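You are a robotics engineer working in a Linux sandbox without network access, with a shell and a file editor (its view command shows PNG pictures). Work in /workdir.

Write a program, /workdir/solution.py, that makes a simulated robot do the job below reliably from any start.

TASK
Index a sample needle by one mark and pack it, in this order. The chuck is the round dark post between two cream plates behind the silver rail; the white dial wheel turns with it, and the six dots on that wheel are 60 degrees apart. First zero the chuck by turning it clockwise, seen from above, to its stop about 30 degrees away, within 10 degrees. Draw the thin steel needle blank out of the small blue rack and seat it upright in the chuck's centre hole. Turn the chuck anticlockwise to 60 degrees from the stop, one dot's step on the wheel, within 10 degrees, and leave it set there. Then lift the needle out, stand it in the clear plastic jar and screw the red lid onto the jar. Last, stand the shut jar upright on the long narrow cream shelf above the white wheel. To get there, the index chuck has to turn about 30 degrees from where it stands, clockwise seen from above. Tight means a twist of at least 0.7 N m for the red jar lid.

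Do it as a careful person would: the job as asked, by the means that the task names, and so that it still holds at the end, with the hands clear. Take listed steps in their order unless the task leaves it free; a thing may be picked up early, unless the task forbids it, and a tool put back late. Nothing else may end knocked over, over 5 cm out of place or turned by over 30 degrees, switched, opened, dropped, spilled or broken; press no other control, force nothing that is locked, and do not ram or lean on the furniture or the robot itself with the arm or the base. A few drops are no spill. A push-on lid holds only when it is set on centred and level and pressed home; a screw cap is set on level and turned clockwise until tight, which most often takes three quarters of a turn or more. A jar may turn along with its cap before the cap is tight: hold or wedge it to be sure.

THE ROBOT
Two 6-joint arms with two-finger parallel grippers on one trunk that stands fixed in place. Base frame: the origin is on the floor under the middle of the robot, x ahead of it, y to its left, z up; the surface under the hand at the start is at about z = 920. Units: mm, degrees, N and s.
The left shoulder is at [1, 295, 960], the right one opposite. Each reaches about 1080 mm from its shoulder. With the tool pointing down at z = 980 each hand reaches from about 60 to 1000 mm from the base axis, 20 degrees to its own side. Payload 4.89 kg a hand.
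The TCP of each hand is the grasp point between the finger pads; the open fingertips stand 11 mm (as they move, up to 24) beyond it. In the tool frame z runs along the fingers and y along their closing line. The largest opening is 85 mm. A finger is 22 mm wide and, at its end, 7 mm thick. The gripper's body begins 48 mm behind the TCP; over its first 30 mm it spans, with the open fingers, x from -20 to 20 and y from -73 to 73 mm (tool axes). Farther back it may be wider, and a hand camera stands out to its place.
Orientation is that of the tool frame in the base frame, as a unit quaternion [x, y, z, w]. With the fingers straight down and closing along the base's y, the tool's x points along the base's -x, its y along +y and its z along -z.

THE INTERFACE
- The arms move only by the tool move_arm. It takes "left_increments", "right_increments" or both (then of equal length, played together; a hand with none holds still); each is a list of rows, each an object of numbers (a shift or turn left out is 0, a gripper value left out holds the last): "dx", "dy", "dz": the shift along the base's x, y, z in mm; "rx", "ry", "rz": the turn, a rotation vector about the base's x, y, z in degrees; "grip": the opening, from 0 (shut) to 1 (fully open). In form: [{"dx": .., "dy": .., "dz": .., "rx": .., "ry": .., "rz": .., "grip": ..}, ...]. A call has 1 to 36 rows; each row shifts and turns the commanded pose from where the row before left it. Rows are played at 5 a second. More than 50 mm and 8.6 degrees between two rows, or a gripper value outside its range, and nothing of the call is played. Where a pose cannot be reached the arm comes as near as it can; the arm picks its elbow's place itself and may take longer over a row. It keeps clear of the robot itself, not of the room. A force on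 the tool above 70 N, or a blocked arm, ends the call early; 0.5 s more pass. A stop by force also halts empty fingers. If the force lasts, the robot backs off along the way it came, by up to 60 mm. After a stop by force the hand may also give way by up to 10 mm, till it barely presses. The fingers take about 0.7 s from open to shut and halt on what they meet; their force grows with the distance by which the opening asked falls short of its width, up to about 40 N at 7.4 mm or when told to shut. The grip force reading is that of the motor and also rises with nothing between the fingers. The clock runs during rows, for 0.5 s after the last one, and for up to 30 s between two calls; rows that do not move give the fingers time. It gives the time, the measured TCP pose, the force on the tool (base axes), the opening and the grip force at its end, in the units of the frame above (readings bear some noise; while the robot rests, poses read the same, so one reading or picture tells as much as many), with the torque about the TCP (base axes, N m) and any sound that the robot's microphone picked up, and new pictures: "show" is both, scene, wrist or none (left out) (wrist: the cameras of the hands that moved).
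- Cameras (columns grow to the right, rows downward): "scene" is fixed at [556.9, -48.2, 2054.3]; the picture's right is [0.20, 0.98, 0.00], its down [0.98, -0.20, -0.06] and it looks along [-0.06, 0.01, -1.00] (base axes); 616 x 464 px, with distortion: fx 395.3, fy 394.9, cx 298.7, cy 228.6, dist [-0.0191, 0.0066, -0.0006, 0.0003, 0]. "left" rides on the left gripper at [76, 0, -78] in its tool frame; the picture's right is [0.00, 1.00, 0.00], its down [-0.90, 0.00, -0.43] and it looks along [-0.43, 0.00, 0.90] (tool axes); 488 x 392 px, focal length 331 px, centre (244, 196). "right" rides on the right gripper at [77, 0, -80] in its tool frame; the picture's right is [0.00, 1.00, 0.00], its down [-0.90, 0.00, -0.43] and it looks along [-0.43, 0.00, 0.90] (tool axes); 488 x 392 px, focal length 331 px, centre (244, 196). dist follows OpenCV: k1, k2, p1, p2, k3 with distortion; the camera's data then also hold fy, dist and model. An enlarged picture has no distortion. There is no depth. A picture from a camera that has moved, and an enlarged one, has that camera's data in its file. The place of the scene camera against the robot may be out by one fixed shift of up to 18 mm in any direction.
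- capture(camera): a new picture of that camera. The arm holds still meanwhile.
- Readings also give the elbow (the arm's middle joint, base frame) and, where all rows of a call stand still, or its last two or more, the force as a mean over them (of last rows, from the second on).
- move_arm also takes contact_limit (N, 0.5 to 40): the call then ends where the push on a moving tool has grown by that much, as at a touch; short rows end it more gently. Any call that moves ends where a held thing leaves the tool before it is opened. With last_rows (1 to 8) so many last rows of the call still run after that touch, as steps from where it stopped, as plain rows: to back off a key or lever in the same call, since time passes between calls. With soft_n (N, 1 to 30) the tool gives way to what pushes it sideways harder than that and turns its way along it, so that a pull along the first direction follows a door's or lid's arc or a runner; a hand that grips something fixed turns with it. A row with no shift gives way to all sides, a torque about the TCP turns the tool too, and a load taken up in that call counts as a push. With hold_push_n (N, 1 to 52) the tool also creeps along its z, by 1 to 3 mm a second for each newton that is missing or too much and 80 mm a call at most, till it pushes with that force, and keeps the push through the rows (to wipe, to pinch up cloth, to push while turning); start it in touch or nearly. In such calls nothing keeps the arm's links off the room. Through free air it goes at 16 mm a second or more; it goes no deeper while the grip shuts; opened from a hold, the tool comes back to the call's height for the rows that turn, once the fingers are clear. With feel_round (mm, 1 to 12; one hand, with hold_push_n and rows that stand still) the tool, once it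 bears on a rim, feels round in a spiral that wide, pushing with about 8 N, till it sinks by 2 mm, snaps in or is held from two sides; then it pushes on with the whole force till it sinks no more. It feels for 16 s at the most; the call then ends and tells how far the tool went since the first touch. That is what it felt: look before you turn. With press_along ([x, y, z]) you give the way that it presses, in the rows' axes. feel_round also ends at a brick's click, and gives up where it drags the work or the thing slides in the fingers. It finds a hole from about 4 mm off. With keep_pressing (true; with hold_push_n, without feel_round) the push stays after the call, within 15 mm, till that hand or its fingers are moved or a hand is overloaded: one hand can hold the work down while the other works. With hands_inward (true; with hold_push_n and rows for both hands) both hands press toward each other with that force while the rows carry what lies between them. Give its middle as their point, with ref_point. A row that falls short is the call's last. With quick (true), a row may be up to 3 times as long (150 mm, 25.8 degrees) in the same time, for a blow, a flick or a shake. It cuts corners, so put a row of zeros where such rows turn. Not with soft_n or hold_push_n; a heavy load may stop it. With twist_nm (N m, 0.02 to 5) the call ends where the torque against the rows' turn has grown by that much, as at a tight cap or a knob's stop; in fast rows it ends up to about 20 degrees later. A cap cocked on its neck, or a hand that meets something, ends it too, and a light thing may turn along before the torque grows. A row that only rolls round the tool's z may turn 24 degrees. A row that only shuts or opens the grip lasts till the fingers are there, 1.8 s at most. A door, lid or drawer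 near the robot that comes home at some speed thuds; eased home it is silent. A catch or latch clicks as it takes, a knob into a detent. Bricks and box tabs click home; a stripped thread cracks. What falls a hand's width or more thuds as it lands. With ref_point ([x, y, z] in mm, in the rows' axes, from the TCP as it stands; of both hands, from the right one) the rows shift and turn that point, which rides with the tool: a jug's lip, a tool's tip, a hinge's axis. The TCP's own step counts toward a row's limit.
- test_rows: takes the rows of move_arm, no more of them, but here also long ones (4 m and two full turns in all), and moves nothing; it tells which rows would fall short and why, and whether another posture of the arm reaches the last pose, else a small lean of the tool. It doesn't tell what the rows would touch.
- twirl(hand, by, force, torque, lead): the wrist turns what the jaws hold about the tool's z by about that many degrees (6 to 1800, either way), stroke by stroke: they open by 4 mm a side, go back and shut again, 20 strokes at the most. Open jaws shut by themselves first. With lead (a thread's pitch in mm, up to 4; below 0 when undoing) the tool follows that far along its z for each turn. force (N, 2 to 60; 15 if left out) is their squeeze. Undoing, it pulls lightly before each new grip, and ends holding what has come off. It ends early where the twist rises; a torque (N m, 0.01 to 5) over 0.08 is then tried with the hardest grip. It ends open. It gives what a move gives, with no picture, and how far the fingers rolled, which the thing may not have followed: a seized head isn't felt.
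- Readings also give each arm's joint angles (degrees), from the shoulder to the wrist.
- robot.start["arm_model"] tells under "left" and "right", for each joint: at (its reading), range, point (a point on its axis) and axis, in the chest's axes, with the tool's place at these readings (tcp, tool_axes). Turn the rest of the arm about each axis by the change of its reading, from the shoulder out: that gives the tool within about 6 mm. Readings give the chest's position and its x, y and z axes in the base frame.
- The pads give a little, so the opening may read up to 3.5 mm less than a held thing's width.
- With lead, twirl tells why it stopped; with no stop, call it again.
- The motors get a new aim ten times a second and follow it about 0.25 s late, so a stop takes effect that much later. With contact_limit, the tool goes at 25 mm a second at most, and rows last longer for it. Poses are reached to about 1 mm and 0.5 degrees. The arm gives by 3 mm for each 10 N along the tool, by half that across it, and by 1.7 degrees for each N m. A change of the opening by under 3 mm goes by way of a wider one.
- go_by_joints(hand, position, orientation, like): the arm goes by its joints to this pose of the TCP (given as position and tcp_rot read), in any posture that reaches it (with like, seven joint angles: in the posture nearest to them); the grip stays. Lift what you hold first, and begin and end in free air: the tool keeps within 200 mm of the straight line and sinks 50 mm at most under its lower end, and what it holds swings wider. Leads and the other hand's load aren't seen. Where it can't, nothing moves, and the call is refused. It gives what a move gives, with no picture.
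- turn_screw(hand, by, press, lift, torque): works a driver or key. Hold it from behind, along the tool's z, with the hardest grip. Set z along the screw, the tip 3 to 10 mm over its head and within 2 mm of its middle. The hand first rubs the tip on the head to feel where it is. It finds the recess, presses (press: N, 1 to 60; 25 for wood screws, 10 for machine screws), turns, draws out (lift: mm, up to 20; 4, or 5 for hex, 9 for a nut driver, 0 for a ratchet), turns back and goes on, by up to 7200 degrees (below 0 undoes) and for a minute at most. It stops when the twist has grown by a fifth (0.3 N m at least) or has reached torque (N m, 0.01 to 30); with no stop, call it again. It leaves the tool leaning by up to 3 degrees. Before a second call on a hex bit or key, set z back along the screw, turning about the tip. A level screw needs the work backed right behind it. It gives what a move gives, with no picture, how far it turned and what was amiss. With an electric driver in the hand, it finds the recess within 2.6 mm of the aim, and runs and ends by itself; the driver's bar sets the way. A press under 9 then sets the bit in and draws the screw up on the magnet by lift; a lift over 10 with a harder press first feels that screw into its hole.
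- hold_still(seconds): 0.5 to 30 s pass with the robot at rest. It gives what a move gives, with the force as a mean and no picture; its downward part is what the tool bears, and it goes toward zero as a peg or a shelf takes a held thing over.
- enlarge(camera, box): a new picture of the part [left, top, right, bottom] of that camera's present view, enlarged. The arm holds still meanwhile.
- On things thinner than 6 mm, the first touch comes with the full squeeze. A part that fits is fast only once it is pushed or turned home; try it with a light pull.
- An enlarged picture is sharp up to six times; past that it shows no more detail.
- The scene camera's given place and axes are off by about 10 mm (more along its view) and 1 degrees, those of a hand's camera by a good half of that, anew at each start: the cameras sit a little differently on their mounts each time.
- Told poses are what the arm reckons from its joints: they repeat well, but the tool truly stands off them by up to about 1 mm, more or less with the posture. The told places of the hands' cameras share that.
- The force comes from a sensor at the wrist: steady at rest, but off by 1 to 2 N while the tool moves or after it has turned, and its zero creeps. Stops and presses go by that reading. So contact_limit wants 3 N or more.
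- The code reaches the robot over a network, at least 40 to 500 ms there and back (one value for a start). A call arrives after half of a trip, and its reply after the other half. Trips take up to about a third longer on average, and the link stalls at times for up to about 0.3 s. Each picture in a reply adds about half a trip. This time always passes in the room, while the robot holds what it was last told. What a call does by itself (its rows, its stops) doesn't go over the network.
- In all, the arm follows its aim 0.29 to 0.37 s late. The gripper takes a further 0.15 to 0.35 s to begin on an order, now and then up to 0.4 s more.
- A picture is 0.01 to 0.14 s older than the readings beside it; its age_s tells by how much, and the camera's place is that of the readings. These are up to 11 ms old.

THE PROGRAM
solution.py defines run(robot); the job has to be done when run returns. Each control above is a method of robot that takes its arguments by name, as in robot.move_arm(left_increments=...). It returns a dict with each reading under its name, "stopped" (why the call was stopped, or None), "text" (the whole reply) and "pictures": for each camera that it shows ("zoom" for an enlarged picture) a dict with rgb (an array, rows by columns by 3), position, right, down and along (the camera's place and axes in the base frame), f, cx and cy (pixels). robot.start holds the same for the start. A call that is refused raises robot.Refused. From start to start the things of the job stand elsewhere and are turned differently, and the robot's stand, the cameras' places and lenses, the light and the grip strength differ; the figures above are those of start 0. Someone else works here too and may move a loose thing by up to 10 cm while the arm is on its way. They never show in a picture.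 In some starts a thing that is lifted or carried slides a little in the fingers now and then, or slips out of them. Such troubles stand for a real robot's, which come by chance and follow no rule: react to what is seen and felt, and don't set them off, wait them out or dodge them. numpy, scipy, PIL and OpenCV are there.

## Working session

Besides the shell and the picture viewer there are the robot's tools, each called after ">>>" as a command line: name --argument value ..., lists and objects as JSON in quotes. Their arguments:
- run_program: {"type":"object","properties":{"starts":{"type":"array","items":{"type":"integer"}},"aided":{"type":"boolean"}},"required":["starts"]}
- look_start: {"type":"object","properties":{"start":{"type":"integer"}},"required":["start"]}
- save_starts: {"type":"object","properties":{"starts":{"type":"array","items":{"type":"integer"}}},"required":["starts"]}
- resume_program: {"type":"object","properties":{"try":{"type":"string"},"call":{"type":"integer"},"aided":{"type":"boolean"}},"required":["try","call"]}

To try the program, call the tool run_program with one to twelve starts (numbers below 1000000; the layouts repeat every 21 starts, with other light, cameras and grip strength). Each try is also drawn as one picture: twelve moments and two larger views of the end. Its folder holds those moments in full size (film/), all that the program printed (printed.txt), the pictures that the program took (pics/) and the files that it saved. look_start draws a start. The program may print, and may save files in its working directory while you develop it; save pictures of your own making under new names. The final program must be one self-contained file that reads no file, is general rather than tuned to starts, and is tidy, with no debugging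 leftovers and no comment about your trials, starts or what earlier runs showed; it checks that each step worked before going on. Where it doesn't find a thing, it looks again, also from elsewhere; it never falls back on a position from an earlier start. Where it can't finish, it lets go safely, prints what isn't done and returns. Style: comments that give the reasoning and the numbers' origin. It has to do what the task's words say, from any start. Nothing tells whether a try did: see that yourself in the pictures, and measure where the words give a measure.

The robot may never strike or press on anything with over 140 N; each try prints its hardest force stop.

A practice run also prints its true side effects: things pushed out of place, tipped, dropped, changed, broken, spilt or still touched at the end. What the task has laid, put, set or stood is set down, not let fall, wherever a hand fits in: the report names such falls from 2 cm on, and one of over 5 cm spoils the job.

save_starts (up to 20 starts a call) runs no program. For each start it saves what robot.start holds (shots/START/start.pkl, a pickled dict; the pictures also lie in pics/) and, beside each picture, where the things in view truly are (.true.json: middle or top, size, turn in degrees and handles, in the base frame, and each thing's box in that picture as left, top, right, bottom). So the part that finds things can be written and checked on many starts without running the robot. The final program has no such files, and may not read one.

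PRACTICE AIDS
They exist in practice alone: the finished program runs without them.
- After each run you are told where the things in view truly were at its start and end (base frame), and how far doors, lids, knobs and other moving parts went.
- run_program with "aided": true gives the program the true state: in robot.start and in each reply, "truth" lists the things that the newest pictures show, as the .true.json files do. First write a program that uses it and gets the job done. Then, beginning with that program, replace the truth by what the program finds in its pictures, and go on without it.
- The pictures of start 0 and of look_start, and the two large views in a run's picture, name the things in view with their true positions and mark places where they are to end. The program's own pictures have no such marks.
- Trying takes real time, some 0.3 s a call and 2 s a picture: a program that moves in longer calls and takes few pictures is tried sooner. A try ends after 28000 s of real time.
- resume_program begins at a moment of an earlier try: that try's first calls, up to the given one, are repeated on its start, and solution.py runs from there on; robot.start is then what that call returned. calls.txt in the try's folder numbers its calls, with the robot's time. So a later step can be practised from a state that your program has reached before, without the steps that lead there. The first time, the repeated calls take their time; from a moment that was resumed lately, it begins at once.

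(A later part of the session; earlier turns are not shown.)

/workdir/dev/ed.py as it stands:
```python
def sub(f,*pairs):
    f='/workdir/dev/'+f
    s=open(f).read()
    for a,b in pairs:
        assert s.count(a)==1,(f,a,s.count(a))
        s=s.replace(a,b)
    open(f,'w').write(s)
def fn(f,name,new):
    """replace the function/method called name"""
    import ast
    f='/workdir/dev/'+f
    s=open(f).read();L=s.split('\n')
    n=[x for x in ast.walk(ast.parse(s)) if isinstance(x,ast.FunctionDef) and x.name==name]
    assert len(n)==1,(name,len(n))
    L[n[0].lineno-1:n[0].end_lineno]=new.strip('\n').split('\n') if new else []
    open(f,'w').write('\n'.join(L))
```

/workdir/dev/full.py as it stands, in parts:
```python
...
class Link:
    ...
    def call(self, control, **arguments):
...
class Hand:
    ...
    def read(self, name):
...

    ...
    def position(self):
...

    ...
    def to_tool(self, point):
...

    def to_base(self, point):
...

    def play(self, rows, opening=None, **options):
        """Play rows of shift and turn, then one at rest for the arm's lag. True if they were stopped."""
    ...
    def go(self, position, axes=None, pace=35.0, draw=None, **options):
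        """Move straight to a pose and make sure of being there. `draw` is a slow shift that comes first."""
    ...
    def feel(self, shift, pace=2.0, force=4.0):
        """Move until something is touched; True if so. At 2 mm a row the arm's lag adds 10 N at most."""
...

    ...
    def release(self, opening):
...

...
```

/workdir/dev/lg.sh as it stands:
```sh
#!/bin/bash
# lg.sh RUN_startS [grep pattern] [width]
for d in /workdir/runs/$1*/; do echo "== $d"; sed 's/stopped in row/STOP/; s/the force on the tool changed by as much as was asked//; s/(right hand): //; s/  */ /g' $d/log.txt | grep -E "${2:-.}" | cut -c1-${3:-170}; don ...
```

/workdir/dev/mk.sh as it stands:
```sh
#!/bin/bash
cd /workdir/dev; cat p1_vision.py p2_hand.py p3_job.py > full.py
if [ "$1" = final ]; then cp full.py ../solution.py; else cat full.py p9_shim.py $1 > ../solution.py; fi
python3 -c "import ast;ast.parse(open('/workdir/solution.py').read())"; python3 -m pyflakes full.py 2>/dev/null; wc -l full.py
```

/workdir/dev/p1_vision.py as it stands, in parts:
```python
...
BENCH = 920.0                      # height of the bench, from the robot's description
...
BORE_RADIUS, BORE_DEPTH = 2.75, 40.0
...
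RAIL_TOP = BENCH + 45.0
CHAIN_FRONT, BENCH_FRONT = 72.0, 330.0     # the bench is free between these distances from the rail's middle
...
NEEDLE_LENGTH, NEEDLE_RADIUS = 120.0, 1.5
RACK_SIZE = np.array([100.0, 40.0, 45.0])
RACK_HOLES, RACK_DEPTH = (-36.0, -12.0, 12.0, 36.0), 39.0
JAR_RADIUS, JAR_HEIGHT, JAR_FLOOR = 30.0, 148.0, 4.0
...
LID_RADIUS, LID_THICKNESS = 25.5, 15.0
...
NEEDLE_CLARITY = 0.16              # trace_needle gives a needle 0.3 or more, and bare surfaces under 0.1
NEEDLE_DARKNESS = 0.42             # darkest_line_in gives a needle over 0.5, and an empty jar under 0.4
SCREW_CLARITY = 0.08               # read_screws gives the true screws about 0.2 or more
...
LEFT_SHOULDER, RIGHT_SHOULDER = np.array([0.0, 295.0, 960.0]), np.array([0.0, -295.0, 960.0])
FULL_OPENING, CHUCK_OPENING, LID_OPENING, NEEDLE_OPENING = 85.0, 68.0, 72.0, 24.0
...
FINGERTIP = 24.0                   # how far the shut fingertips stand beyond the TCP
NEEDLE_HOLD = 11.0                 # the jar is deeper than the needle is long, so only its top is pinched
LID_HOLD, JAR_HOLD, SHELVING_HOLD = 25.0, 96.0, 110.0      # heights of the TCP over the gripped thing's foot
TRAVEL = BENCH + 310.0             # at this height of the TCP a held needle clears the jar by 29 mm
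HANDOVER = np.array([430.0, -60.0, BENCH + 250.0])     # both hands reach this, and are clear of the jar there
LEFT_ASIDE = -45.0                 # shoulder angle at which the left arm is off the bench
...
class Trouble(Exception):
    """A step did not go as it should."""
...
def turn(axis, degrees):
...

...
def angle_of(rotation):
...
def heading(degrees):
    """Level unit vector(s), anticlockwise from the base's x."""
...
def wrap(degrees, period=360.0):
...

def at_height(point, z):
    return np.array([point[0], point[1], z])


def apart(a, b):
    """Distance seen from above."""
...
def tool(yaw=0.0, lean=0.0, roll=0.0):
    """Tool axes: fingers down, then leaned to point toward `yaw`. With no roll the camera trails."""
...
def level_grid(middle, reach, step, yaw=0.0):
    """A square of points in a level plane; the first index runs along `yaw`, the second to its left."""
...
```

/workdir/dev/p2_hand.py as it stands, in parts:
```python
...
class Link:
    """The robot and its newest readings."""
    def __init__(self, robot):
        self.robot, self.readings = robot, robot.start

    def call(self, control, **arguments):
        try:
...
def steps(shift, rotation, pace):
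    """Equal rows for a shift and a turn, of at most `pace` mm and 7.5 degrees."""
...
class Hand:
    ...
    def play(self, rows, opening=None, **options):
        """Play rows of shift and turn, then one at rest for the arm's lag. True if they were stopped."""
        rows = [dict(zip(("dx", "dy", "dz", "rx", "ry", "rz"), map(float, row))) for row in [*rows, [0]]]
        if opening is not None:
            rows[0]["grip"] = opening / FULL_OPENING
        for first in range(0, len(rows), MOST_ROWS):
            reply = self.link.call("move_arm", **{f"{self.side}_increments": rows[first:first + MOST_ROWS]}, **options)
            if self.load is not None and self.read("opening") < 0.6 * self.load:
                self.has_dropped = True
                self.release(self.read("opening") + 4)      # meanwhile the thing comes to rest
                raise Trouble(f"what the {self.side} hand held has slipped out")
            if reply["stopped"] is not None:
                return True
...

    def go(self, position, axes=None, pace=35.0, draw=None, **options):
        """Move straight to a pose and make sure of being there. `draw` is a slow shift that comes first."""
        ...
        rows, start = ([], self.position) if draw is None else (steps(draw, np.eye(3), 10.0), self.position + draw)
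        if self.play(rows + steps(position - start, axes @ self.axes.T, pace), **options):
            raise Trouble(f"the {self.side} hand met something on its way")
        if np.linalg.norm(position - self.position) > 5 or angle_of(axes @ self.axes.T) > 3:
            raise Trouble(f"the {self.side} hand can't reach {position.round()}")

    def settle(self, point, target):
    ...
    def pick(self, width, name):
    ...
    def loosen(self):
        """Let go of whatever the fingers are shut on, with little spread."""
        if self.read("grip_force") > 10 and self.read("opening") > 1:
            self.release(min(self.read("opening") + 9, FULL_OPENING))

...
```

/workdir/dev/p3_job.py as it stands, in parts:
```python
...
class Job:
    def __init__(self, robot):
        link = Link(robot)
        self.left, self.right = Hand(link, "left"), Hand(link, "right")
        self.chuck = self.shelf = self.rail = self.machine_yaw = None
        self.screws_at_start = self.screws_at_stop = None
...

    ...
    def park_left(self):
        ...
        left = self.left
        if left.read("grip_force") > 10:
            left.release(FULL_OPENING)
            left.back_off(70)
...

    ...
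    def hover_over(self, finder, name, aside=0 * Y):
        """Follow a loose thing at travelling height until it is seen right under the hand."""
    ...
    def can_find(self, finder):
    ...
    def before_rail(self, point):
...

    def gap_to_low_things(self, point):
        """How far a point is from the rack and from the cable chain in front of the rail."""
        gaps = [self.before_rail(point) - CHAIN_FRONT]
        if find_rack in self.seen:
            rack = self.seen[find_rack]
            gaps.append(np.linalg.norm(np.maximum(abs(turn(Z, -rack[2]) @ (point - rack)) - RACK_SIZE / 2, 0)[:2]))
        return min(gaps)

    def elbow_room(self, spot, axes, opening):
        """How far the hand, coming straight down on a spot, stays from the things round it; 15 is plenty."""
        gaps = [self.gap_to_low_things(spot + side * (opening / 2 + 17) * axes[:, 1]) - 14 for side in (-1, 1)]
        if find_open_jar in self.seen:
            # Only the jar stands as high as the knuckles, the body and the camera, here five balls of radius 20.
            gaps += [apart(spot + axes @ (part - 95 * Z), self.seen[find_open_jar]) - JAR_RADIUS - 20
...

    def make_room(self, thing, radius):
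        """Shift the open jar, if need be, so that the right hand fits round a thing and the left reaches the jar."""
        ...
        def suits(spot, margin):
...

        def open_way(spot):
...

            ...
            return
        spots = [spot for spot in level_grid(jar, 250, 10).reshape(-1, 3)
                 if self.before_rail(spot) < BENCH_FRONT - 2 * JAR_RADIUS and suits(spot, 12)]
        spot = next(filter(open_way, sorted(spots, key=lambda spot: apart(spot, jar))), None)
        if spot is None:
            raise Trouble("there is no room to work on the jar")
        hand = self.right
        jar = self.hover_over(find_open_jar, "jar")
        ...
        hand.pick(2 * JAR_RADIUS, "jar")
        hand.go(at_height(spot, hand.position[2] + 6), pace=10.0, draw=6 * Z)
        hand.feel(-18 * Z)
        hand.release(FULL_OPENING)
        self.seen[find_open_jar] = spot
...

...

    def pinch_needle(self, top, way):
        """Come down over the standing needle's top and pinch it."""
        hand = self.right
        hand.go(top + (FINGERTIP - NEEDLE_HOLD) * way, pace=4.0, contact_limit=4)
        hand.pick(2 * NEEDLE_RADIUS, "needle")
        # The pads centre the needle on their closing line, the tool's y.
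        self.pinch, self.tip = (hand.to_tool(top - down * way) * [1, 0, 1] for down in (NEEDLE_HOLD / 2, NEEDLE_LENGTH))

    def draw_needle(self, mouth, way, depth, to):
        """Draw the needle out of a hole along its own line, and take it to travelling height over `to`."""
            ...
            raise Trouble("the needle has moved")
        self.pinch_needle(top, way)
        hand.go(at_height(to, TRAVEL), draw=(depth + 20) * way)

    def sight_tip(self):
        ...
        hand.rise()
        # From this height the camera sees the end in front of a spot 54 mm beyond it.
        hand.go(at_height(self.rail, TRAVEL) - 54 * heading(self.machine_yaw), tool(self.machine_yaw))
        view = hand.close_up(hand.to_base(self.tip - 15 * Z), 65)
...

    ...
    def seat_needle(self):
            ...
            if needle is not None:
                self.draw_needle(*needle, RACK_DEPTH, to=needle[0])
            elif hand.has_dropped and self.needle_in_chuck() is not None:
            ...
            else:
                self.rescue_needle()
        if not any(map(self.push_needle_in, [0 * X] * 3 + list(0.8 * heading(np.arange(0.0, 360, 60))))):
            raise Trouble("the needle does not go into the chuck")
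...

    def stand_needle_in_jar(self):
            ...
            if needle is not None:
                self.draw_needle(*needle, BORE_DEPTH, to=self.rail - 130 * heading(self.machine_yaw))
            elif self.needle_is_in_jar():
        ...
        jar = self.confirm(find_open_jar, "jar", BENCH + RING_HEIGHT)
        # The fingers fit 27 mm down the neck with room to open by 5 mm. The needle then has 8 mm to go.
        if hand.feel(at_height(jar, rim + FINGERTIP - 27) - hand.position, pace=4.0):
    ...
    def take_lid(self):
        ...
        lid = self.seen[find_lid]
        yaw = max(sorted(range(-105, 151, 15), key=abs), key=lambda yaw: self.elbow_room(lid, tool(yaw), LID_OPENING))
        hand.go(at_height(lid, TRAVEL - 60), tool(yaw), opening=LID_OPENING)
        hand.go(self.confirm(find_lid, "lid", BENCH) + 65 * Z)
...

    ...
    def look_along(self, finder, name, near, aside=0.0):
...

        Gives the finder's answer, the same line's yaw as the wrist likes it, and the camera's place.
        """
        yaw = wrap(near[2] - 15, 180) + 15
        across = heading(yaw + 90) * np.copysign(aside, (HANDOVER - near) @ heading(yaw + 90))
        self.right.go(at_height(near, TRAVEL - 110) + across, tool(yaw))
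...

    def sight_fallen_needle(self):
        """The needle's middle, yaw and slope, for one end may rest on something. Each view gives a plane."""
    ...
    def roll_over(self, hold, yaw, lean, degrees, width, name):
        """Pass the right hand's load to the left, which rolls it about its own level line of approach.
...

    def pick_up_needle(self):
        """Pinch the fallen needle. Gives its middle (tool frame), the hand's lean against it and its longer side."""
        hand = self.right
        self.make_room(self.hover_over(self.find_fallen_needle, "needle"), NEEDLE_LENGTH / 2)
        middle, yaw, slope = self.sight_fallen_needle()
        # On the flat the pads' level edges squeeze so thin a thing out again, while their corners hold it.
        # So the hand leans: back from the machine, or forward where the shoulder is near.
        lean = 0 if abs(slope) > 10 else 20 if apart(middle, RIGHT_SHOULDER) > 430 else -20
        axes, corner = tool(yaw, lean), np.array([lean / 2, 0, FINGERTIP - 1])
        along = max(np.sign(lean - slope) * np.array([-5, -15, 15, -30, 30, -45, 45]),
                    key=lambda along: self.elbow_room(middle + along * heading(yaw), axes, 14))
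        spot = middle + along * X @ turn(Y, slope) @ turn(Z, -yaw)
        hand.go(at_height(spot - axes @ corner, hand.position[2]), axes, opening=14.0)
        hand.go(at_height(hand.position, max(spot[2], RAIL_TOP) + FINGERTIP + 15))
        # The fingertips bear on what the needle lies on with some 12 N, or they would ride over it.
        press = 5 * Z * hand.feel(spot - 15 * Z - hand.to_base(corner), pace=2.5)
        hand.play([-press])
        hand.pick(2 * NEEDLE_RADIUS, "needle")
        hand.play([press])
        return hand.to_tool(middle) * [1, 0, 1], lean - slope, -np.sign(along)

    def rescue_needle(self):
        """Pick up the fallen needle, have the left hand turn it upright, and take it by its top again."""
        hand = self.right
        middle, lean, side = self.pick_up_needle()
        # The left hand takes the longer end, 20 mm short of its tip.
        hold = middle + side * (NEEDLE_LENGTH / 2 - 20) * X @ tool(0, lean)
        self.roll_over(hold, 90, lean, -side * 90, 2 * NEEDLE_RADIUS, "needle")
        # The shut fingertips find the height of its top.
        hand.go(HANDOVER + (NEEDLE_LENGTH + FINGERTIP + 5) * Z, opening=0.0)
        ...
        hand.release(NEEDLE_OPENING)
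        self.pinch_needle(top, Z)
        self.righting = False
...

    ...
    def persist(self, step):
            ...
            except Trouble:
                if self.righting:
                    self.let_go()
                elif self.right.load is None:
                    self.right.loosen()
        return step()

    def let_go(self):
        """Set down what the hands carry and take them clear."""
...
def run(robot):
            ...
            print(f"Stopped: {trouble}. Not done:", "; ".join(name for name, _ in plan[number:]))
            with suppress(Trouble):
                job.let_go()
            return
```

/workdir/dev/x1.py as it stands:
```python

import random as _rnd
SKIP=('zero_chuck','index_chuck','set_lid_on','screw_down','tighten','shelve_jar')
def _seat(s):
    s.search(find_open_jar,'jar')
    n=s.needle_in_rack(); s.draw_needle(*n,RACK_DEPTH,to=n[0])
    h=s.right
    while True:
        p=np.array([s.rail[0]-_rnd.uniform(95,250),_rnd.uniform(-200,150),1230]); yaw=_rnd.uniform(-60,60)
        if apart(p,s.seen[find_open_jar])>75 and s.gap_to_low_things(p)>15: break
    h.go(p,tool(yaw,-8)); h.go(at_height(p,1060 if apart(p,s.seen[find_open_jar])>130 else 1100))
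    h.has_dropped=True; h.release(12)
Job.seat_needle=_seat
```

```bash
cd /workdir/dev && cat > x2.py <<'EOF'

RESUME=('036_start1',62)
SKIP=('park_left','find_machine','zero_chuck','seat_needle','index_chuck','set_lid_on','screw_down','tighten','shelve_jar')
def _t(s):
    hand=s.right
    s.make_room(s.hover_over(s.find_fallen_needle, "needle"), NEEDLE_LENGTH / 2)
    for lean,op,pr in ((20,0.0,5),(20,1.2,5),(0,1.2,5),(20,2.0,5),(0,2.0,3),(20,0.0,10)):
      try:
        middle, yaw, slope = s.sight_fallen_needle()
        if apart(middle, RIGHT_SHOULDER) < 430: lean=-lean
        axes, corner = tool(yaw, lean), np.array([lean / 2, 0, FINGERTIP - 1])
        spot = middle - 5*np.sign(lean) * heading(yaw)
        hand.go(at_height(spot - axes @ corner, hand.position[2]), axes, opening=14.0)
        hand.go(at_height(hand.position, BENCH + FINGERTIP + 15))
        press = pr * Z * hand.feel(spot - 15 * Z - hand.to_base(corner), pace=2.5)
        hand.play([-press]); f=hand.read('wrist_force')[2]
        hand.play([[0],[0]],opening=op)
        o=[(float(hand.read('opening')),float(hand.read('grip_force')))]
        hand.play([press]); hand.play([10*Z]*2)
        for i in range(6):
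            o.append((float(hand.read('opening')),float(hand.read('grip_force'))))
            if o[-1][0]<op+0.3: break
            hand.play([35*Z,-35*Z,25*X,-25*X]*2)
        r=hand.link.call('capture',camera='right')
        t=[hand.to_tool(np.array(t['centre'])) for t in r['truth'] if t['name']=='needle blank']
        print(lean,op,pr,'F',f,o,t)
        hand.feel(-30*Z); hand.release(14)
      except Trouble as e: print(e)
Job.stand_needle_in_jar=_t
EOF
./mk.sh x2.py
```

```text
1360 full.py
```

>>> resume_program --try "036_start1" --call 62 --aided true

```text
start 1: the program ran to its end; ended at 313 s after 145 calls; force stops 0; side effects: none; picture: runs/040_start1/film.png
truly, at the start (base frame, mm): index chuck middle [685.0, -133.0, 1006.0], turned to 30.0 degrees (shut 0.0, open 240.0); needle blank middle [366.0, 202.0, 986.0], turned -90.0 degrees; index chuck bore top [685.0, -133.0, 1000.0], turned -60.0 degrees; needle jar middle [486.0, -3.0, 994.0], turned -132.0 degrees; narrow feed shelf top [800.0, 10.0, 1078.0], turned -90.0 degrees; blue needle rack middle [400.0, 204.0, 942.0], turned 0.0 degrees; red jar lid middle [380.0, -150.0, 927.0], turned -90.0 degrees; banded card pack middle [402.0, 345.0, 957.0], turned -90.0 degrees; card holder middle [400.0, 345.0, 950.0], turned -90.0 degrees; needle pallet middle [711.0, -322.0, 1196.0], turned -90.0 degrees; needle pallet middle [710.0, -321.0, 1176.0], turned -91.0 degrees; needle pallet middle [711.0, -323.0, 1155.0], turned -90.0 degrees; needle pallet middle [710.0, -322.0, 1135.0], turned -90.0 degrees; needle pallet middle [711.0, -321.0, 1114.0], turned -91.0 degrees; white index wheel middle [654.0, 68.0, 975.0], turned to 30.0 degrees (shut 0.0, open 240.0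); needle pallet middle [710.0, -323.0, 1094.0], turned -90.0 degrees
truly, at the end (base frame, mm): index chuck middle [685.0, -133.0, 1006.0], turned to 30.0 degrees (shut 0.0, open 240.0); needle blank middle [395.0, 117.0, 922.0], turned 129.0 degrees; needle jar middle [486.0, -31.0, 994.0], turned -133.0 degrees; narrow feed shelf top [800.0, 10.0, 1078.0], turned -90.0 degrees; blue needle rack middle [401.0, 204.0, 942.0], turned 0.0 degrees; white index wheel middle [654.0, 68.0, 975.0], turned to 30.0 degrees (shut 0.0, open 240.0)
truly, parts that move: index chuck turns from 0 (shut) to 240 (open) degrees: 30 at the start, 30 to 30 on the way, 30 at the end; white index wheel turns from 0 (shut) to 240 (open) degrees: 30 at the start, 30 to 30 on the way, 30 at the end
20 0.0 5 F 9.4 [(3.3, 6.8), (3.3, 7.2), (3.3, 7.0), (3.3, 7.1), (3.3, 7.3), (3.3, 7.3), (3.3, 6.3)] [array([ 4.7, -1.1, 25.3])]
20 1.2 5 F 9.7 [(2.7, 37.4), (2.7, 37.6), (2.7, 37.4), (2.7, 37.7), (2.7, 37.5), (2.7, 37.2), (0.0, 34.7)] [array([23.9, -1.4, 62.3])]
0 1.2 5 F 10.6 [(0.0, 34.8), (0.0, 34.6)] [array([62.2, 24.1, 42.7])]
20 2.0 5 F 10.2 [(3.3, 37.6), (3.3, 37.4), (3.3, 37.3), (3.3, 37.6), (3.3, 37.6), (3.3, 37.9), (3.3, 37.6)] [array([ 4.7, -0.2, 25.1])]
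0 2.0 3 F 6.1 [(2.7, 36.9), (1.2, 0.0)] [array([ 0.4, -0.5, 32.8])]
20 0.0 10 F 20.6 [(3.3, 37.8), (3.3, 37.8), (3.3, 37.2), (3.3, 37.1), (3.3, 37.2), (2.7, 37.0), (2.7, 37.3)] [array([ 4.2, -1. , 24.4])]
```

```bash
cd /workdir/dev && cat > x2.py <<'EOF'

RESUME=('036_start1',62)
SKIP=('park_left','find_machine','zero_chuck','seat_needle','index_chuck','set_lid_on','screw_down','tighten','shelve_jar')
def _t(s):
    hand=s.right
    s.make_room(s.hover_over(s.find_fallen_needle, "needle"), NEEDLE_LENGTH / 2+50)
    for lean,ops,pr in ((20,(0,2.0),5),(20,(2.5,),5),(20,(6,2.0),5),(32,(0,),5),(32,(0,),5),(-40,(0,),5),(-40,(0,),5),(-50,(0,),5),(-50,(0,),5),(20,(0,),5),(20,(0,),5)):
      try:
        middle, yaw, slope = s.sight_fallen_needle()
        axes, corner = tool(yaw, lean), np.array([np.sign(lean)*10, 0, FINGERTIP - 1])
        spot = middle - 5*np.sign(lean) * heading(yaw)
        hand.go(at_height(spot - axes @ corner, hand.position[2]), axes, opening=14.0)
        hand.go(at_height(hand.position, BENCH + FINGERTIP + 15))
        press = pr * Z * hand.feel(spot - 15 * Z - hand.to_base(corner), pace=2.5)
        hand.play([-press]); f=hand.read('wrist_force')[2]; o=[]
        rd=lambda:o.append(f"{hand.read('opening')}/{hand.read('grip_force'):.0f}")
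        for op in ops: hand.play([[0],[0]],opening=op); rd()
        hand.play([press]); hand.play([10*Z]*2)
        for i in range(8):
            rd()
            if hand.read('opening')<2.2: break
            hand.play([25*Z,-25*Z,15*X,-15*X]*4)
        r=hand.link.call('capture',camera='right')
        t=[hand.to_tool(np.array(t['centre'])) for t in r['truth'] if t['name']=='needle blank']
        print(round(yaw),lean,ops,'F',f,*o,*t)
        hand.feel(-30*Z); hand.release(14)
      except Trouble as e: print(e)
Job.stand_needle_in_jar=_t
EOF
./mk.sh x2.py
```

```text
1360 full.py
```

>>> resume_program --try "036_start1" --call 62 --aided true

```text
start 1: the program ran to its end; ended at 614 s after 253 calls; force stops 0; side effects: none; picture: runs/041_start1/film.png
truly, at the start (base frame, mm): index chuck middle [685.0, -133.0, 1006.0], turned to 30.0 degrees (shut 0.0, open 240.0); needle blank middle [366.0, 202.0, 986.0], turned -90.0 degrees; index chuck bore top [685.0, -133.0, 1000.0], turned -60.0 degrees; needle jar middle [486.0, -3.0, 994.0], turned -132.0 degrees; narrow feed shelf top [800.0, 10.0, 1078.0], turned -90.0 degrees; blue needle rack middle [400.0, 204.0, 942.0], turned 0.0 degrees; red jar lid middle [380.0, -150.0, 927.0], turned -90.0 degrees; banded card pack middle [402.0, 345.0, 957.0], turned -90.0 degrees; card holder middle [400.0, 345.0, 950.0], turned -90.0 degrees; needle pallet middle [711.0, -322.0, 1196.0], turned -90.0 degrees; needle pallet middle [710.0, -321.0, 1176.0], turned -91.0 degrees; needle pallet middle [711.0, -323.0, 1155.0], turned -90.0 degrees; needle pallet middle [710.0, -322.0, 1135.0], turned -90.0 degrees; needle pallet middle [711.0, -321.0, 1114.0], turned -91.0 degrees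; white index wheel middle [654.0, 68.0, 975.0], turned to 30.0 degrees (shut 0.0, open 240.0); needle pallet middle [710.0, -323.0, 1094.0], turned -90.0 degrees
truly, at the end (base frame, mm): index chuck middle [685.0, -133.0, 1006.0], turned to 30.0 degrees (shut 0.0, open 240.0); needle blank middle [396.0, 107.0, 922.0], turned -43.0 degrees; needle jar middle [476.0, -83.0, 994.0], turned -133.0 degrees; narrow feed shelf top [800.0, 10.0, 1078.0], turned -90.0 degrees; blue needle rack middle [401.0, 204.0, 942.0], turned 0.0 degrees; white index wheel middle [654.0, 68.0, 975.0], turned to 30.0 degrees (shut 0.0, open 240.0)
truly, parts that move: index chuck turns from 0 (shut) to 240 (open) degrees: 30 at the start, 30 to 30 on the way, 30 at the end; white index wheel turns from 0 (shut) to 240 (open) degrees: 30 at the start, 30 to 30 on the way, 30 at the end
36 20 (0, 2.0) F 9.8 3.3/38 3.3/16 3.3/16 3.3/16 3.3/16 3.3/17 3.3/16 3.3/16 3.3/16 3.3/16 [ 5.3 -0.3 24.1]
35 20 (2.5,) F 10.2 2.7/38 2.7/38 2.7/38 2.7/37 2.7/37 2.7/38 2.7/37 2.1/0 [21.3 -5.5 59.7]
41 20 (6, 2.0) F 9.9 6.0/0 3.3/16 3.3/16 3.3/17 3.3/17 3.3/17 3.3/16 3.3/16 3.3/16 3.3/17 [ 5.1 -1.  24.3]
41 32 (0,) F 9.7 0.0/35 0.0/35 [69.  24.1  9. ]
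41 32 (0,) F 9.4 3.3/38 3.3/38 3.3/38 3.3/38 3.3/37 3.3/37 3.3/37 3.3/38 3.3/38 [ 5.7 -0.9 26. ]
40 -40 (0,) F 13.7 3.3/12 3.3/12 3.3/12 3.3/12 3.3/12 3.3/13 3.3/12 3.3/12 3.3/12 [-6.5 -0.6 26.9]
41 -40 (0,) F 12.9 3.3/21 3.3/21 3.3/21 3.3/21 3.3/20 3.3/21 3.3/21 3.3/21 3.3/21 [-5.  -0.6 27.1]
the right hand can't reach [ 406.  124. 1119.]
the right hand can't reach [ 406.  124. 1120.]
42 20 (0,) F 10.0 3.3/37 3.3/38 3.3/38 2.7/37 2.7/38 2.7/37 2.7/37 2.7/37 2.7/37 [19.  -3.8 48.1]
47 20 (0,) F 10.2 3.3/37 3.3/38 3.3/37 3.3/38 3.3/38 3.3/38 3.3/37 3.3/38 3.3/38 [ 5.6 -0.5 24.6]
```

```bash
cd /workdir/dev && python3 - <<'EOF'
s=open('x2.py').read()
import re
s=re.sub(r"for lean,ops,pr in .*:\n","for lean,ops,pr in ((0,(6,2.0),5),(0,(6,2.0),3),(0,(6,2.5),5),(20,(6,2.0),5),(20,(6,2.0),3),(-20,(6,2.0),5),(-20,(6,2.0),5),(20,(6,2.0),5),(20,(6,2.0),5),(20,(6,1.8),5)):\n",s,1)
open('x2.py','w').write(s)
EOF
./mk.sh x2.py
```

```text
1360 full.py<stdin>:3: DeprecationWarning: 'count' is passed as positional argument
```

>>> resume_program --try "036_start1" --call 62 --aided true

```text
start 1: the program ran to its end; ended at 530 s after 243 calls; force stops 0; side effects: none; picture: runs/042_start1/film.png
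truly, at the start (base frame, mm): index chuck middle [685.0, -133.0, 1006.0], turned to 30.0 degrees (shut 0.0, open 240.0); needle blank middle [366.0, 202.0, 986.0], turned -90.0 degrees; index chuck bore top [685.0, -133.0, 1000.0], turned -60.0 degrees; needle jar middle [486.0, -3.0, 994.0], turned -132.0 degrees; narrow feed shelf top [800.0, 10.0, 1078.0], turned -90.0 degrees; blue needle rack middle [400.0, 204.0, 942.0], turned 0.0 degrees; red jar lid middle [380.0, -150.0, 927.0], turned -90.0 degrees; banded card pack middle [402.0, 345.0, 957.0], turned -90.0 degrees; card holder middle [400.0, 345.0, 950.0], turned -90.0 degrees; needle pallet middle [711.0, -322.0, 1196.0], turned -90.0 degrees; needle pallet middle [710.0, -321.0, 1176.0], turned -91.0 degrees; needle pallet middle [711.0, -323.0, 1155.0], turned -90.0 degrees; needle pallet middle [710.0, -322.0, 1135.0], turned -90.0 degrees; needle pallet middle [711.0, -321.0, 1114.0], turned -91.0 degrees; white index wheel middle [654.0, 68.0, 975.0], turned to 30.0 degrees (shut 0.0, open 240.0); needle pallet middle [710.0, -323.0, 1094.0], turned -90.0 degrees
truly, at the end (base frame, mm): index chuck middle [685.0, -133.0, 1006.0], turned to 30.0 degrees (shut 0.0, open 240.0); needle blank middle [410.0, 108.0, 922.0], turned -57.0 degrees; needle jar middle [477.0, -81.0, 994.0], turned -133.0 degrees; narrow feed shelf top [800.0, 10.0, 1078.0], turned -90.0 degrees; blue needle rack middle [401.0, 204.0, 942.0], turned 0.0 degrees; white index wheel middle [654.0, 68.0, 975.0], turned to 30.0 degrees (shut 0.0, open 240.0)
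truly, parts that move: index chuck turns from 0 (shut) to 240 (open) degrees: 30 at the start, 30 to 30 on the way, 30 at the end; white index wheel turns from 0 (shut) to 240 (open) degrees: 30 at the start, 30 to 30 on the way, 30 at the end
36 0 (6, 2.0) F 10.8 6.3/0 2.7/33 2.1/0 [-0.2 -0.2 30. ]
35 0 (6, 2.0) F 6.6 5.7/0 0.9/0 0.9/0 [-1.1 -2.1 47.7]
35 0 (6, 2.5) F 10.4 3.9/0 2.7/12 2.1/0 [-0.4  0.  30.8]
35 20 (6, 2.0) F 9.4 4.8/0 1.5/0 1.5/0 [71.7 19.2 21.7]
35 20 (6, 2.0) F 5.5 10.8/0 3.3/17 3.3/16 2.7/16 2.7/16 2.7/16 2.7/17 2.7/16 2.7/16 0.9/0 [19.4  0.2 57.2]
32 -20 (6, 2.0) F 11.4 5.1/0 3.3/15 2.7/37 2.7/38 2.1/0 [-19.8 -13.   45.2]
34 -20 (6, 2.0) F 11.9 5.1/0 3.3/15 3.3/14 3.3/15 3.3/15 3.3/15 3.3/15 3.3/15 3.3/15 3.3/14 [-5.5 -0.5 24.3]
35 20 (6, 2.0) F 10.6 6.0/0 2.7/14 2.7/14 2.7/15 2.7/14 2.7/15 2.7/15 2.7/15 2.7/15 2.7/15 [ 4.8 -0.3 25.6]
34 20 (6, 2.0) F 10.8 6.0/0 2.7/21 3.3/22 2.7/22 2.7/22 2.7/22 2.7/22 2.7/22 2.7/22 2.7/22 [ 5.3 -0.4 24.4]
33 20 (6, 1.8) F 10.4 5.1/0 3.3/15 3.3/14 3.3/15 3.3/15 3.3/14 3.3/15 3.3/15 3.3/15 3.3/15 [ 5.5 -0.9 24.7]
```

```bash
cd /workdir/runs && for d in 0{1,2}*_start* 03[0-5]*_start*; do [ -f $d/log.txt ] && grep -H 'held thing left' $d/log.txt | sed 's/  */ /g; s/.log.txt//; s/F\[.*\] Mz [-0-9.]* //; s/stopped in row/row/; s/(right hand)://; s/the held thing left the tool//' | cut -c1-150; done | grep -v roll_over | head -40
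```

```text
022_start2005:88 166.7s r [ 609.3 -100.9 1248.6] o0.0 j6 18 row 1   
025_start2108:43 73.4s seat_needle>sight_tip r [ 501.8 -48.3 1230.8] o0.0 j6 14 row 8   {'heard': 'thud'}
025_start2112:78 150.0s take_needle_from_chuck>draw_needle r [ 686. -133. 1177.3] o0.0 j6 28 row 11   
030_start2108:60 97.7s r [385.3 -79.9 955.9] o0.0 j6 -29 row 3   
030_start2108:75 120.4s r [383.1 -78.7 953. ] o0.0 j6 -28 row 3   
030_start2108:90 142.8s r [379. -75.6 951.2] o0.0 j6 -26 row 3   
030_start2108:105 165.3s r [385.7 -79.3 952.7] o0.0 j6 -26 row 3   
030_start2108:120 187.4s r [379.4 -75. 954. ] o0.0 j6 -25 row 3   
030_start2108:135 209.6s r [382.3 -76.8 954. ] o0.0 j6 -25 row 3   
031_start2108:72 117.4s r [382.1 -78.9 947.5] o0.8 j6 -28 row 6   
031_start2108:83 132.1s r [384.4 -79.8 947.4] o0.0 j6 -28 row 5   
031_start2108:94 147.1s r [390.1 -82.5 947.4] o0.0 j6 -28 row 6   
032_start2108:158 287.2s seat_needle>search r [ 545.3 -132.4 1228.6] o0.0 j6 18 row 1   
033_start4203:40 76.1s seat_needle>draw_needle r [ 420.2 93.6 1123.3] o0.0 j6 -3 row 8   
035_start3:52 81.0s seat_needle>draw_needle r [ 402.3 115.6 1123.7] o0.0 j6 4 row 8   
035_start3:68 107.7s push_needle_in>sight_tip r [ 545.7 -183.2 1230.6] o0.0 j6 11 row 10   {'heard': 'thud'}
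```

```bash
cd /workdir/dev && python3 - <<'EOF'
s=open('x2.py').read()
import re
s=re.sub(r"for lean,ops,pr in .*:\n","for lean,ops,pr in [(35,(6,1.8),5)]*5+[(-35,(6,1.8),5)]*3+[(35,(0,),5)]*4:\n",s,count=1)
open('x2.py','w').write(s)
EOF
./mk.sh x2.py
```

```text
1360 full.py
```

>>> resume_program --try "036_start1" --call 62 --aided true

```text
start 1: the program ran to its end; ended at 775 s after 320 calls; force stops 0; side effects: none; picture: runs/043_start1/film.png
truly, at the start (base frame, mm): index chuck middle [685.0, -133.0, 1006.0], turned to 30.0 degrees (shut 0.0, open 240.0); needle blank middle [366.0, 202.0, 986.0], turned -90.0 degrees; index chuck bore top [685.0, -133.0, 1000.0], turned -60.0 degrees; needle jar middle [486.0, -3.0, 994.0], turned -132.0 degrees; narrow feed shelf top [800.0, 10.0, 1078.0], turned -90.0 degrees; blue needle rack middle [400.0, 204.0, 942.0], turned 0.0 degrees; red jar lid middle [380.0, -150.0, 927.0], turned -90.0 degrees; banded card pack middle [402.0, 345.0, 957.0], turned -90.0 degrees; card holder middle [400.0, 345.0, 950.0], turned -90.0 degrees; needle pallet middle [711.0, -322.0, 1196.0], turned -90.0 degrees; needle pallet middle [710.0, -321.0, 1176.0], turned -91.0 degrees; needle pallet middle [711.0, -323.0, 1155.0], turned -90.0 degrees; needle pallet middle [710.0, -322.0, 1135.0], turned -90.0 degrees; needle pallet middle [711.0, -321.0, 1114.0], turned -91.0 degrees; white index wheel middle [654.0, 68.0, 975.0], turned to 30.0 degrees (shut 0.0, open 240.0); needle pallet middle [710.0, -323.0, 1094.0], turned -90.0 degrees
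truly, at the end (base frame, mm): index chuck middle [685.0, -133.0, 1006.0], turned to 30.0 degrees (shut 0.0, open 240.0); needle blank middle [391.0, 126.0, 922.0], turned 121.0 degrees; needle jar middle [477.0, -83.0, 994.0], turned -133.0 degrees; narrow feed shelf top [800.0, 10.0, 1078.0], turned -90.0 degrees; blue needle rack middle [401.0, 204.0, 942.0], turned 0.0 degrees; banded card pack middle [402.0, 345.0, 957.0], turned -90.0 degrees; card holder middle [400.0, 345.0, 950.0], turned -90.0 degrees; red jar lid middle [380.0, -150.0, 927.0], turned -90.0 degrees; white index wheel middle [654.0, 68.0, 975.0], turned to 30.0 degrees (shut 0.0, open 240.0)
truly, parts that move: index chuck turns from 0 (shut) to 240 (open) degrees: 30 at the start, 30 to 30 on the way, 30 at the end; white index wheel turns from 0 (shut) to 240 (open) degrees: 30 at the start, 30 to 30 on the way, 30 at the end
36 35 (6, 1.8) F 9.9 6.3/1 3.3/33 3.3/33 3.3/33 3.3/33 3.3/33 3.3/33 3.3/33 3.3/34 3.3/34 [ 5.6 -0.7 25.7]
34 35 (6, 1.8) F 9.9 6.0/0 3.3/16 3.3/16 3.3/17 3.3/16 3.3/16 3.3/16 3.3/17 3.3/16 3.3/16 [ 4.9 -0.2 26. ]
34 35 (6, 1.8) F 9.4 4.8/2 3.3/18 3.3/18 3.3/18 3.3/18 3.3/18 3.3/18 3.3/18 3.3/18 3.3/18 [ 5.5 -0.1 26.6]
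34 35 (6, 1.8) F 9.7 6.0/0 1.5/0 2.1/0 [70.6 16.1  4.8]
33 35 (6, 1.8) F 10.5 6.3/0 3.3/33 3.3/33 3.3/33 3.3/32 3.3/32 3.3/33 3.3/32 3.3/33 3.3/33 [ 6.3 -0.1 25.5]
33 -35 (6, 1.8) F 13.1 5.7/0 3.3/23 3.3/24 3.3/24 3.3/24 3.3/24 3.3/24 3.3/24 3.3/24 3.3/24 [-5.8 -1.1 25.5]
34 -35 (6, 1.8) F 12.9 3.6/0 3.3/16 3.3/16 3.3/16 3.3/17 3.3/16 3.3/16 3.3/17 3.3/16 3.3/16 [-6.7 -0.4 25.9]
34 -35 (6, 1.8) F 12.6 5.1/0 3.3/16 3.3/15 3.3/15 3.3/15 3.3/16 3.3/15 3.3/15 3.3/16 3.3/15 [-6.2 -0.7 25.8]
35 35 (0,) F 10.7 3.3/38 3.3/38 3.3/38 3.3/37 3.3/38 3.3/38 3.3/37 3.3/38 3.3/38 [ 5.6 -0.3 26.5]
35 35 (0,) F 10.2 3.3/38 3.3/38 3.3/37 3.3/37 3.3/38 3.3/38 3.3/38 3.3/38 3.3/38 [ 5.8 -0.5 25.7]
34 35 (0,) F 10.3 3.3/27 3.3/28 3.3/28 3.3/28 3.3/28 3.3/28 3.3/28 3.3/28 3.3/28 [ 4.5 -0.3 26.1]
32 35 (0,) F 10.2 3.3/38 3.3/37 3.3/38 3.3/38 3.3/37 3.3/37 3.3/37 3.3/37 3.3/38 [ 6.  -0.6 25.6]
```

```bash
cd /workdir/dev && ./lg.sh 039_start11 . 170 | tail -22; cp p3_job.py p3_bak1.py; cp p2_hand.py p2_bak1.py; cp p1_vision.py p1_bak1.py
```

```text
63 sight_fallen_needle>look_along capture
 = find_fallen_needle [478.1 -31.8 -57.8]
64 108.7s sight_fallen_needle>look_along r [ 402.1 -80. 1119.4] F[ 2.2 -3. 3.1] Mz 0.03 o24.0 j6 87 
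65 sight_fallen_needle>look_along capture
 = find_fallen_needle [478.6 -31.8 -57.6]
 = sight_fallen_needle ([478. -31.5 922.8] -57.76 0.32)
66 110.5s rescue_needle>pick_up_needle r [ 475.6 -28.7 1120.2] F[ 1.6 -4.2 3.5] Mz 0.07 o14.0 j6 96 
67 112.3s rescue_needle>pick_up_needle r [ 476. -28.9 1003.3] F[ 2.4 -4.5 4.3] Mz 0.02 o14.0 j6 96 
68 118.3s pick_up_needle>feel r [475.9 -28.9 947.3] F[0. 0.4 0.5] Mz 0.02 o14.0 j6 96 STOP 26 
69 119.5s rescue_needle>pick_up_needle r [475.9 -28.9 947.2] F[-1.2 -2.3 10.7] Mz 0.05 o14.0 j6 96 
70 121.7s pick_up_needle>grip r [475.5 -28.6 947.1] F[-2.8 0.1 10.7] Mz 0.0 o3.2 j6 96 
71 122.9s rescue_needle>pick_up_needle r [476. -28.9 947.1] F[ 0.5 0.8 -0.4] Mz -0.01 o3.2 j6 96 
 = pick_up_needle ([ 5.3 0. 24. ] 19.68 1.00)
72 125.9s rescue_needle>roll_over r [ 475.7 -28.9 1193.9] F[-0.7 0.6 -1.6] Mz 0.01 o2.8 j6 96 
73 129.7s rescue_needle>roll_over r [ 399.5 -88.9 1194.5] F[-2.5 4.1 -3.7] Mz -0.23 o2.8 j6 -16 
74 130.6s roll_over>swing_left l [ 379.9 550. 1302.8] F[2.6 5.8 3.6] Mz -0.32 o85.2 j6 0 STOP 1 the held thing left the tool {'heard': 'thud'}
 TRUE needle blank [ 338. -122. 922. 90.] -26.0 
!!! TROUBLE the left arm did not come to its posture
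75 132.0s let_go r [ 399. -89. 1229.9] F[-2.6 4.2 -4.7] Mz -0.24 o0.0 j6 -16 
76 133.8s let_go>release r [ 399.1 -89. 1229.8] F[-2.8 4.8 -4.5] Mz -0.26 o4.0 j6 -16 
!!! TROUBLE what the right hand held has slipped out
real 178
```

View /workdir/start0/pics/000_scene.png

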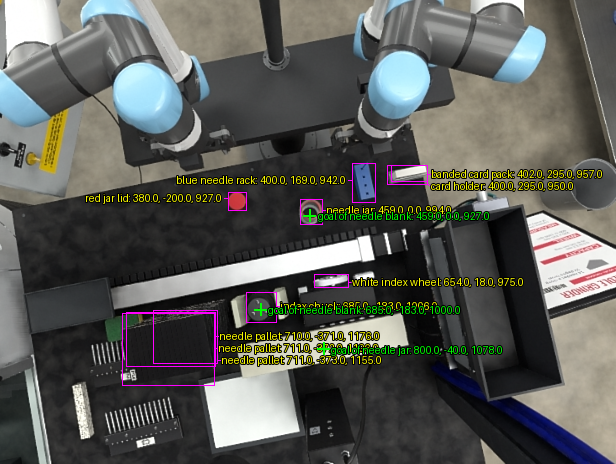

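```bash
cd /workdir/dev && cat > e1.py <<'EOF'
from ed import *
sub('p1_vision.py',
("NEEDLE_DARKNESS = 0.42             # darkest_line_in gives a needle over 0.5, and an empty jar under 0.4",
 "NEEDLE_DARKNESS = 0.5              # darkest_line_in gives a needle about 1, and an empty jar 0.4 at most"),
("NEEDLE_HOLD = 11.0                 # the jar is deeper than the needle is long, so only its top is pinched\n",
 "DEEP_HOLD, TOP_HOLD = 28.0, 14.0   # length of needle between the pads; the deep jar allows only the lesser\n"),
("HANDOVER = np.array([430.0, -60.0, BENCH + 250.0])","HANDOVER = np.array([465.0, -15.0, BENCH + 250.0])"),
("clears the jar by 29 mm","clears the jar by 32 mm"))
sub('p2_hand.py',
('''        self.robot, self.readings = robot, robot.start
''','''        self.robot, self.readings = robot, robot.start
        self.hands = Hand(self, "left"), Hand(self, "right")
'''),
('''            if self.load is not None and self.read("opening") < 0.6 * self.load:
                self.has_dropped = True
                self.release(self.read("opening") + 4)      # meanwhile the thing comes to rest
                raise Trouble(f"what the {self.side} hand held has slipped out")
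''','''            for hand in self.link.hands:
                hand.check_load()
'''),
('''    def go(self, position''','''    def check_load(self):
        if self.load is not None and self.read("opening") < 0.6 * self.load:
            self.has_dropped = True
            self.release(self.read("opening") + 4)      # meanwhile the thing comes to rest
            raise Trouble(f"what the {self.side} hand held has slipped out")

    def go(self, position'''),
('''        if self.play(rows + steps(position - start, axes @ self.axes.T, pace), **options):
            raise Trouble(f"the {self.side} hand met something on its way")
        if np.linalg.norm(position - self.position) > 5 or angle_of(axes @ self.axes.T) > 3:
            raise Trouble(f"the {self.side} hand can't reach {position.round()}")
''','''        # An arm that set out bent by a push arrives off by as much, so it gets a second move.
        for _ in range(2):
            if self.play(rows + steps(position - start, axes @ self.axes.T, pace), **options):
                raise Trouble(f"the {self.side} hand met something on its way")
            if np.linalg.norm(position - self.position) < 5 and angle_of(axes @ self.axes.T) < 3:
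                return
            rows, start = [], self.position
        raise Trouble(f"the {self.side} hand can't reach {position.round()}")
'''),
('''        if self.read("grip_force") > 10 and self.read("opening") > 1:''',
 '''        if self.load is not None or (self.read("grip_force") > 10 and self.read("opening") > 1):'''))
sub('p3_job.py',
('''        link = Link(robot)
        self.left, self.right = Hand(link, "left"), Hand(link, "right")
''','''        self.left, self.right = Link(robot).hands
'''),
('''        if left.read("grip_force") > 10:
            left.release''','''        if left.load is not None or left.read("grip_force") > 10:
            left.release'''),
('''    def pinch_needle(self, top, way):''','''    def pinch_needle(self, top, way, hold):'''),
('''(FINGERTIP - NEEDLE_HOLD) * way, pace=4.0''','''(FINGERTIP - hold) * way, pace=4.0'''),
('''for down in (NEEDLE_HOLD / 2, NEEDLE_LENGTH))''','''for down in (hold / 2, NEEDLE_LENGTH))'''),
('''def draw_needle(self, mouth, way, depth, to):''','''def draw_needle(self, mouth, way, depth, hold, to):'''),
('''        self.pinch_needle(top, way)
''','''        self.pinch_needle(top, way, hold)
'''),
('''self.draw_needle(*needle, RACK_DEPTH, to=needle[0])''','''self.draw_needle(*needle, RACK_DEPTH, DEEP_HOLD, to=needle[0])'''),
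('''self.draw_needle(*needle, BORE_DEPTH, to=''','''self.draw_needle(*needle, BORE_DEPTH, TOP_HOLD, to='''),
('''                self.rescue_needle()
        if not any''','''                self.rescue_needle(DEEP_HOLD)
        if not any'''),
('''                self.rescue_needle()
        # The hand looks''','''                self.rescue_needle(TOP_HOLD)
        # The hand looks'''),
('''    def rescue_needle(self):''','''    def rescue_needle(self, hold):'''),
('''        hold = middle + side * (NEEDLE_LENGTH / 2 - 20) * X @ tool(0, lean)
        self.roll_over(hold, 90''','''        end = middle + side * (NEEDLE_LENGTH / 2 - 20) * X @ tool(0, lean)
        self.roll_over(end, 90'''),
('''self.pinch_needle(top, Z)''','''self.pinch_needle(top, Z, hold)'''),
('The needle then has 8 mm to go.','The needle then has 11 mm to go.'),
('a spot 54 mm beyond it','a spot 60 mm beyond it'),('TRAVEL) - 54 * heading','TRAVEL) - 60 * heading'),
('''key=lambda yaw: self.elbow_room(lid, tool(yaw), LID_OPENING))''','''
                  key=lambda yaw: self.elbow_room(lid + LID_HOLD * Z, tool(yaw), LID_OPENING))'''),
('key=abs), \n','key=abs),\n'),
('''                if self.righting:
                    self.let_go()
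                elif self.right.load is None:
                    self.right.loosen()
''','''                with suppress(Trouble):
                    if self.righting:
                        self.let_go()
                    elif self.right.load is None:
                        self.right.loosen()
'''))
fn('p3_job.py','gap_to_low_things','''
    def gap_to_low_things(self, point):
        """How far a point is beside or above the cable chain in front of the rail, the rack and the lid."""
        height = point[2] - BENCH
        gaps = [max(self.before_rail(point) - CHAIN_FRONT, point[2] - RAIL_TOP)]
        if find_rack in self.seen:
            rack = self.seen[find_rack]
            outside = np.maximum(abs(turn(Z, -rack[2]) @ (point - rack)) - RACK_SIZE / 2, 0)
            gaps.append(max(np.hypot(*outside[:2]), height - RACK_SIZE[2]))
        if find_lid in self.seen:
            gaps.append(max(apart(point, self.seen[find_lid]) - LID_RADIUS, height - LID_THICKNESS))
        return min(gaps)
''')
fn('p3_job.py','elbow_room','''
    def elbow_room(self, position, axes, opening):
        """How far the hand, come straight down to a pose, stays from the things round it; 10 is plenty."""
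        # The hand counts as balls in its tool frame: fingertips, their links, knuckles, body and camera.
        balls = [([0, side * y, z], radius) for side in (-1, 1)
                 for y, z, radius in ((opening / 2 + 2, 14, 8), (opening / 2 + 17, -15, 14), (55, -55, 20))]
        balls += [([x, 0, -95], 20) for x in (-40, 45, 85)]
        jar, gaps = self.seen[find_open_jar], [10.0]
        for middle, radius in balls:
            point = position + axes @ middle
            gaps.append(min(self.gap_to_low_things(point), apart(point, jar) - JAR_RADIUS) - radius)
        return min(gaps)
''')
fn('p3_job.py','pick_up_needle','''
    def pick_up_needle(self):
        """Pinch the fallen needle. Gives its middle (tool frame), the hand's lean against it and its longer side."""
        hand = self.right
        self.can_find(find_lid)
        self.hover_over(find_open_jar, "jar")
        self.make_room(self.hover_over(self.find_fallen_needle, "needle"), NEEDLE_LENGTH / 2 + 30)
        middle, yaw, slope = self.sight_fallen_needle()

        def grasp(lean, along):
            axes = tool(yaw, lean)
            corner = np.array([10 * np.sign(lean), 0, FINGERTIP - 1])
            return middle + along * X @ turn(Y, slope) @ turn(Z, -yaw) - axes @ corner, axes

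        # On the flat the pads' level edges squeeze so thin a thing out again, while their corners hold it,
        # the better the more the hand leans. It leans back from the machine, or forward near the shoulder.
        leans = [0] if abs(slope) > 10 else [35, 20] if apart(middle, RIGHT_SHOULDER) > 450 else [-35, -20]
        choices = [(lean, np.sign(lean - slope) * along) for lean in leans for along in (-5, -15, 15, -30, 30, -45, 45)]
        lean, along = max(choices, key=lambda choice: self.elbow_room(*grasp(*choice), 14))
        position, axes = grasp(lean, along)
        hand.go(at_height(position, hand.position[2]), axes, opening=14.0)
        hand.go(at_height(position, max(position[2], RAIL_TOP + FINGERTIP) + 15))
        # The fingertips bear on what the needle lies on with some 12 N, or they would ride over it.
        press = 5 * Z * hand.feel(position - 15 * Z - hand.position, pace=2.5)
        hand.play([-press])
        hand.pick(2 * NEEDLE_RADIUS, "needle")
        hand.play([press])
        return hand.to_tool(middle) * [1, 0, 1], lean - slope, -np.sign(along)
''')
EOF
python3 e1.py && grep -n "elbow_room\|find_lid\b" p3_job.py
```

```text
129:        if find_lid in self.seen:
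130:            gaps.append(max(apart(point, self.seen[find_lid]) - LID_RADIUS, height - LID_THICKNESS))
133:    def elbow_room(self, position, axes, opening):
391:        self.make_room(self.hover_over(find_lid, "lid"), LID_RADIUS)
392:        lid = self.seen[find_lid]
394:                  key=lambda yaw: self.elbow_room(lid + LID_HOLD * Z, tool(yaw), LID_OPENING))
396:        hand.go(self.confirm(find_lid, "lid", BENCH) + 65 * Z)
398:        hand.go(self.confirm(find_lid, "lid", BENCH) + LID_HOLD * Z, pace=5.0, contact_limit=8)
620:        self.can_find(find_lid)
634:        lean, along = max(choices, key=lambda choice: self.elbow_room(*grasp(*choice), 14))
```

```bash
cd /workdir/dev && cat > e2.py <<'EOF'
from ed import *
sub('p1_vision.py',
('''def at_height(point, z):''','''def handy(yaw):
    """Of a line's two bearings, the one that keeps the right wrist near the middle of its range."""
    return wrap(yaw - 15, 180) + 15


def at_height(point, z):'''))
sub('p3_job.py',
('''        yaw = wrap(near[2] - 15, 180) + 15
''','''        yaw = handy(near[2])
'''),
("the same line's yaw as the wrist likes it","the handy yaw of its line"),
('''        lid = self.seen[find_lid]
        yaw = max(''','''        lid = self.seen.pop(find_lid)      # it is no obstacle to its own picking
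        yaw = max('''),
('''        hand.go(at_height(lid, TRAVEL - 60), tool(yaw), opening''','''        self.seen[find_lid] = lid
        hand.go(at_height(lid, TRAVEL - 60), tool(yaw), opening'''),
('''        self.make_room(self.hover_over(self.find_fallen_needle, "needle"), NEEDLE_LENGTH / 2 + 30)
''','''        rod = self.hover_over(self.find_fallen_needle, "needle")
        # The hand will lean back from the machine, or forward where the shoulder is near.
        sense = 1 if apart(rod, RIGHT_SHOULDER) > 450 else -1
        self.make_room(rod - 30 * sense * heading(handy(rod[2])), NEEDLE_LENGTH / 2)
'''),
('''        # the better the more the hand leans. It leans back from the machine, or forward near the shoulder.
        leans = [0] if abs(slope) > 10 else [35, 20] if apart(middle, RIGHT_SHOULDER) > 450 else [-35, -20]
''','''        # the better the more the hand leans.
        leans = [0] if abs(slope) > 10 else [35 * sense, 20 * sense]
'''),
('''        spots = [spot for spot in level_grid(jar, 250, 10).reshape(-1, 3)
                 if self.before_rail(spot) < BENCH_FRONT - 2 * JAR_RADIUS and suits(spot, 12)]
        spot = next(filter(open_way, sorted(spots, key=lambda spot: apart(spot, jar))), None)
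        if spot is None:
            raise Trouble("there is no room to work on the jar")
''','''        spots = [spot for spot in sorted(level_grid(jar, 250, 10).reshape(-1, 3), key=lambda spot: apart(spot, jar))
                 if self.before_rail(spot) < BENCH_FRONT - 2 * JAR_RADIUS and suits(spot, 12)]
        if not spots:
            raise Trouble("there is no room to work on the jar")
        # The jar skims the bench where it can, and goes over the low things where it must.
        spot = next(filter(open_way, spots), spots[0])
        lift = 6 if open_way(spot) else RACK_SIZE[2] + 12
'''),
('''        hand.go(at_height(spot, hand.position[2] + 6), pace=10.0, draw=6 * Z)
        hand.feel(-18 * Z)
''','''        hand.go(at_height(spot, hand.position[2] + lift), pace=10.0, draw=lift * Z)
        hand.feel(-(lift + 12) * Z)
'''))
sub('x1.py',('RACK_DEPTH,to','RACK_DEPTH,TOP_HOLD,to'))
EOF
python3 e2.py && ./mk.sh x1.py
```

```text
1395 full.py
```

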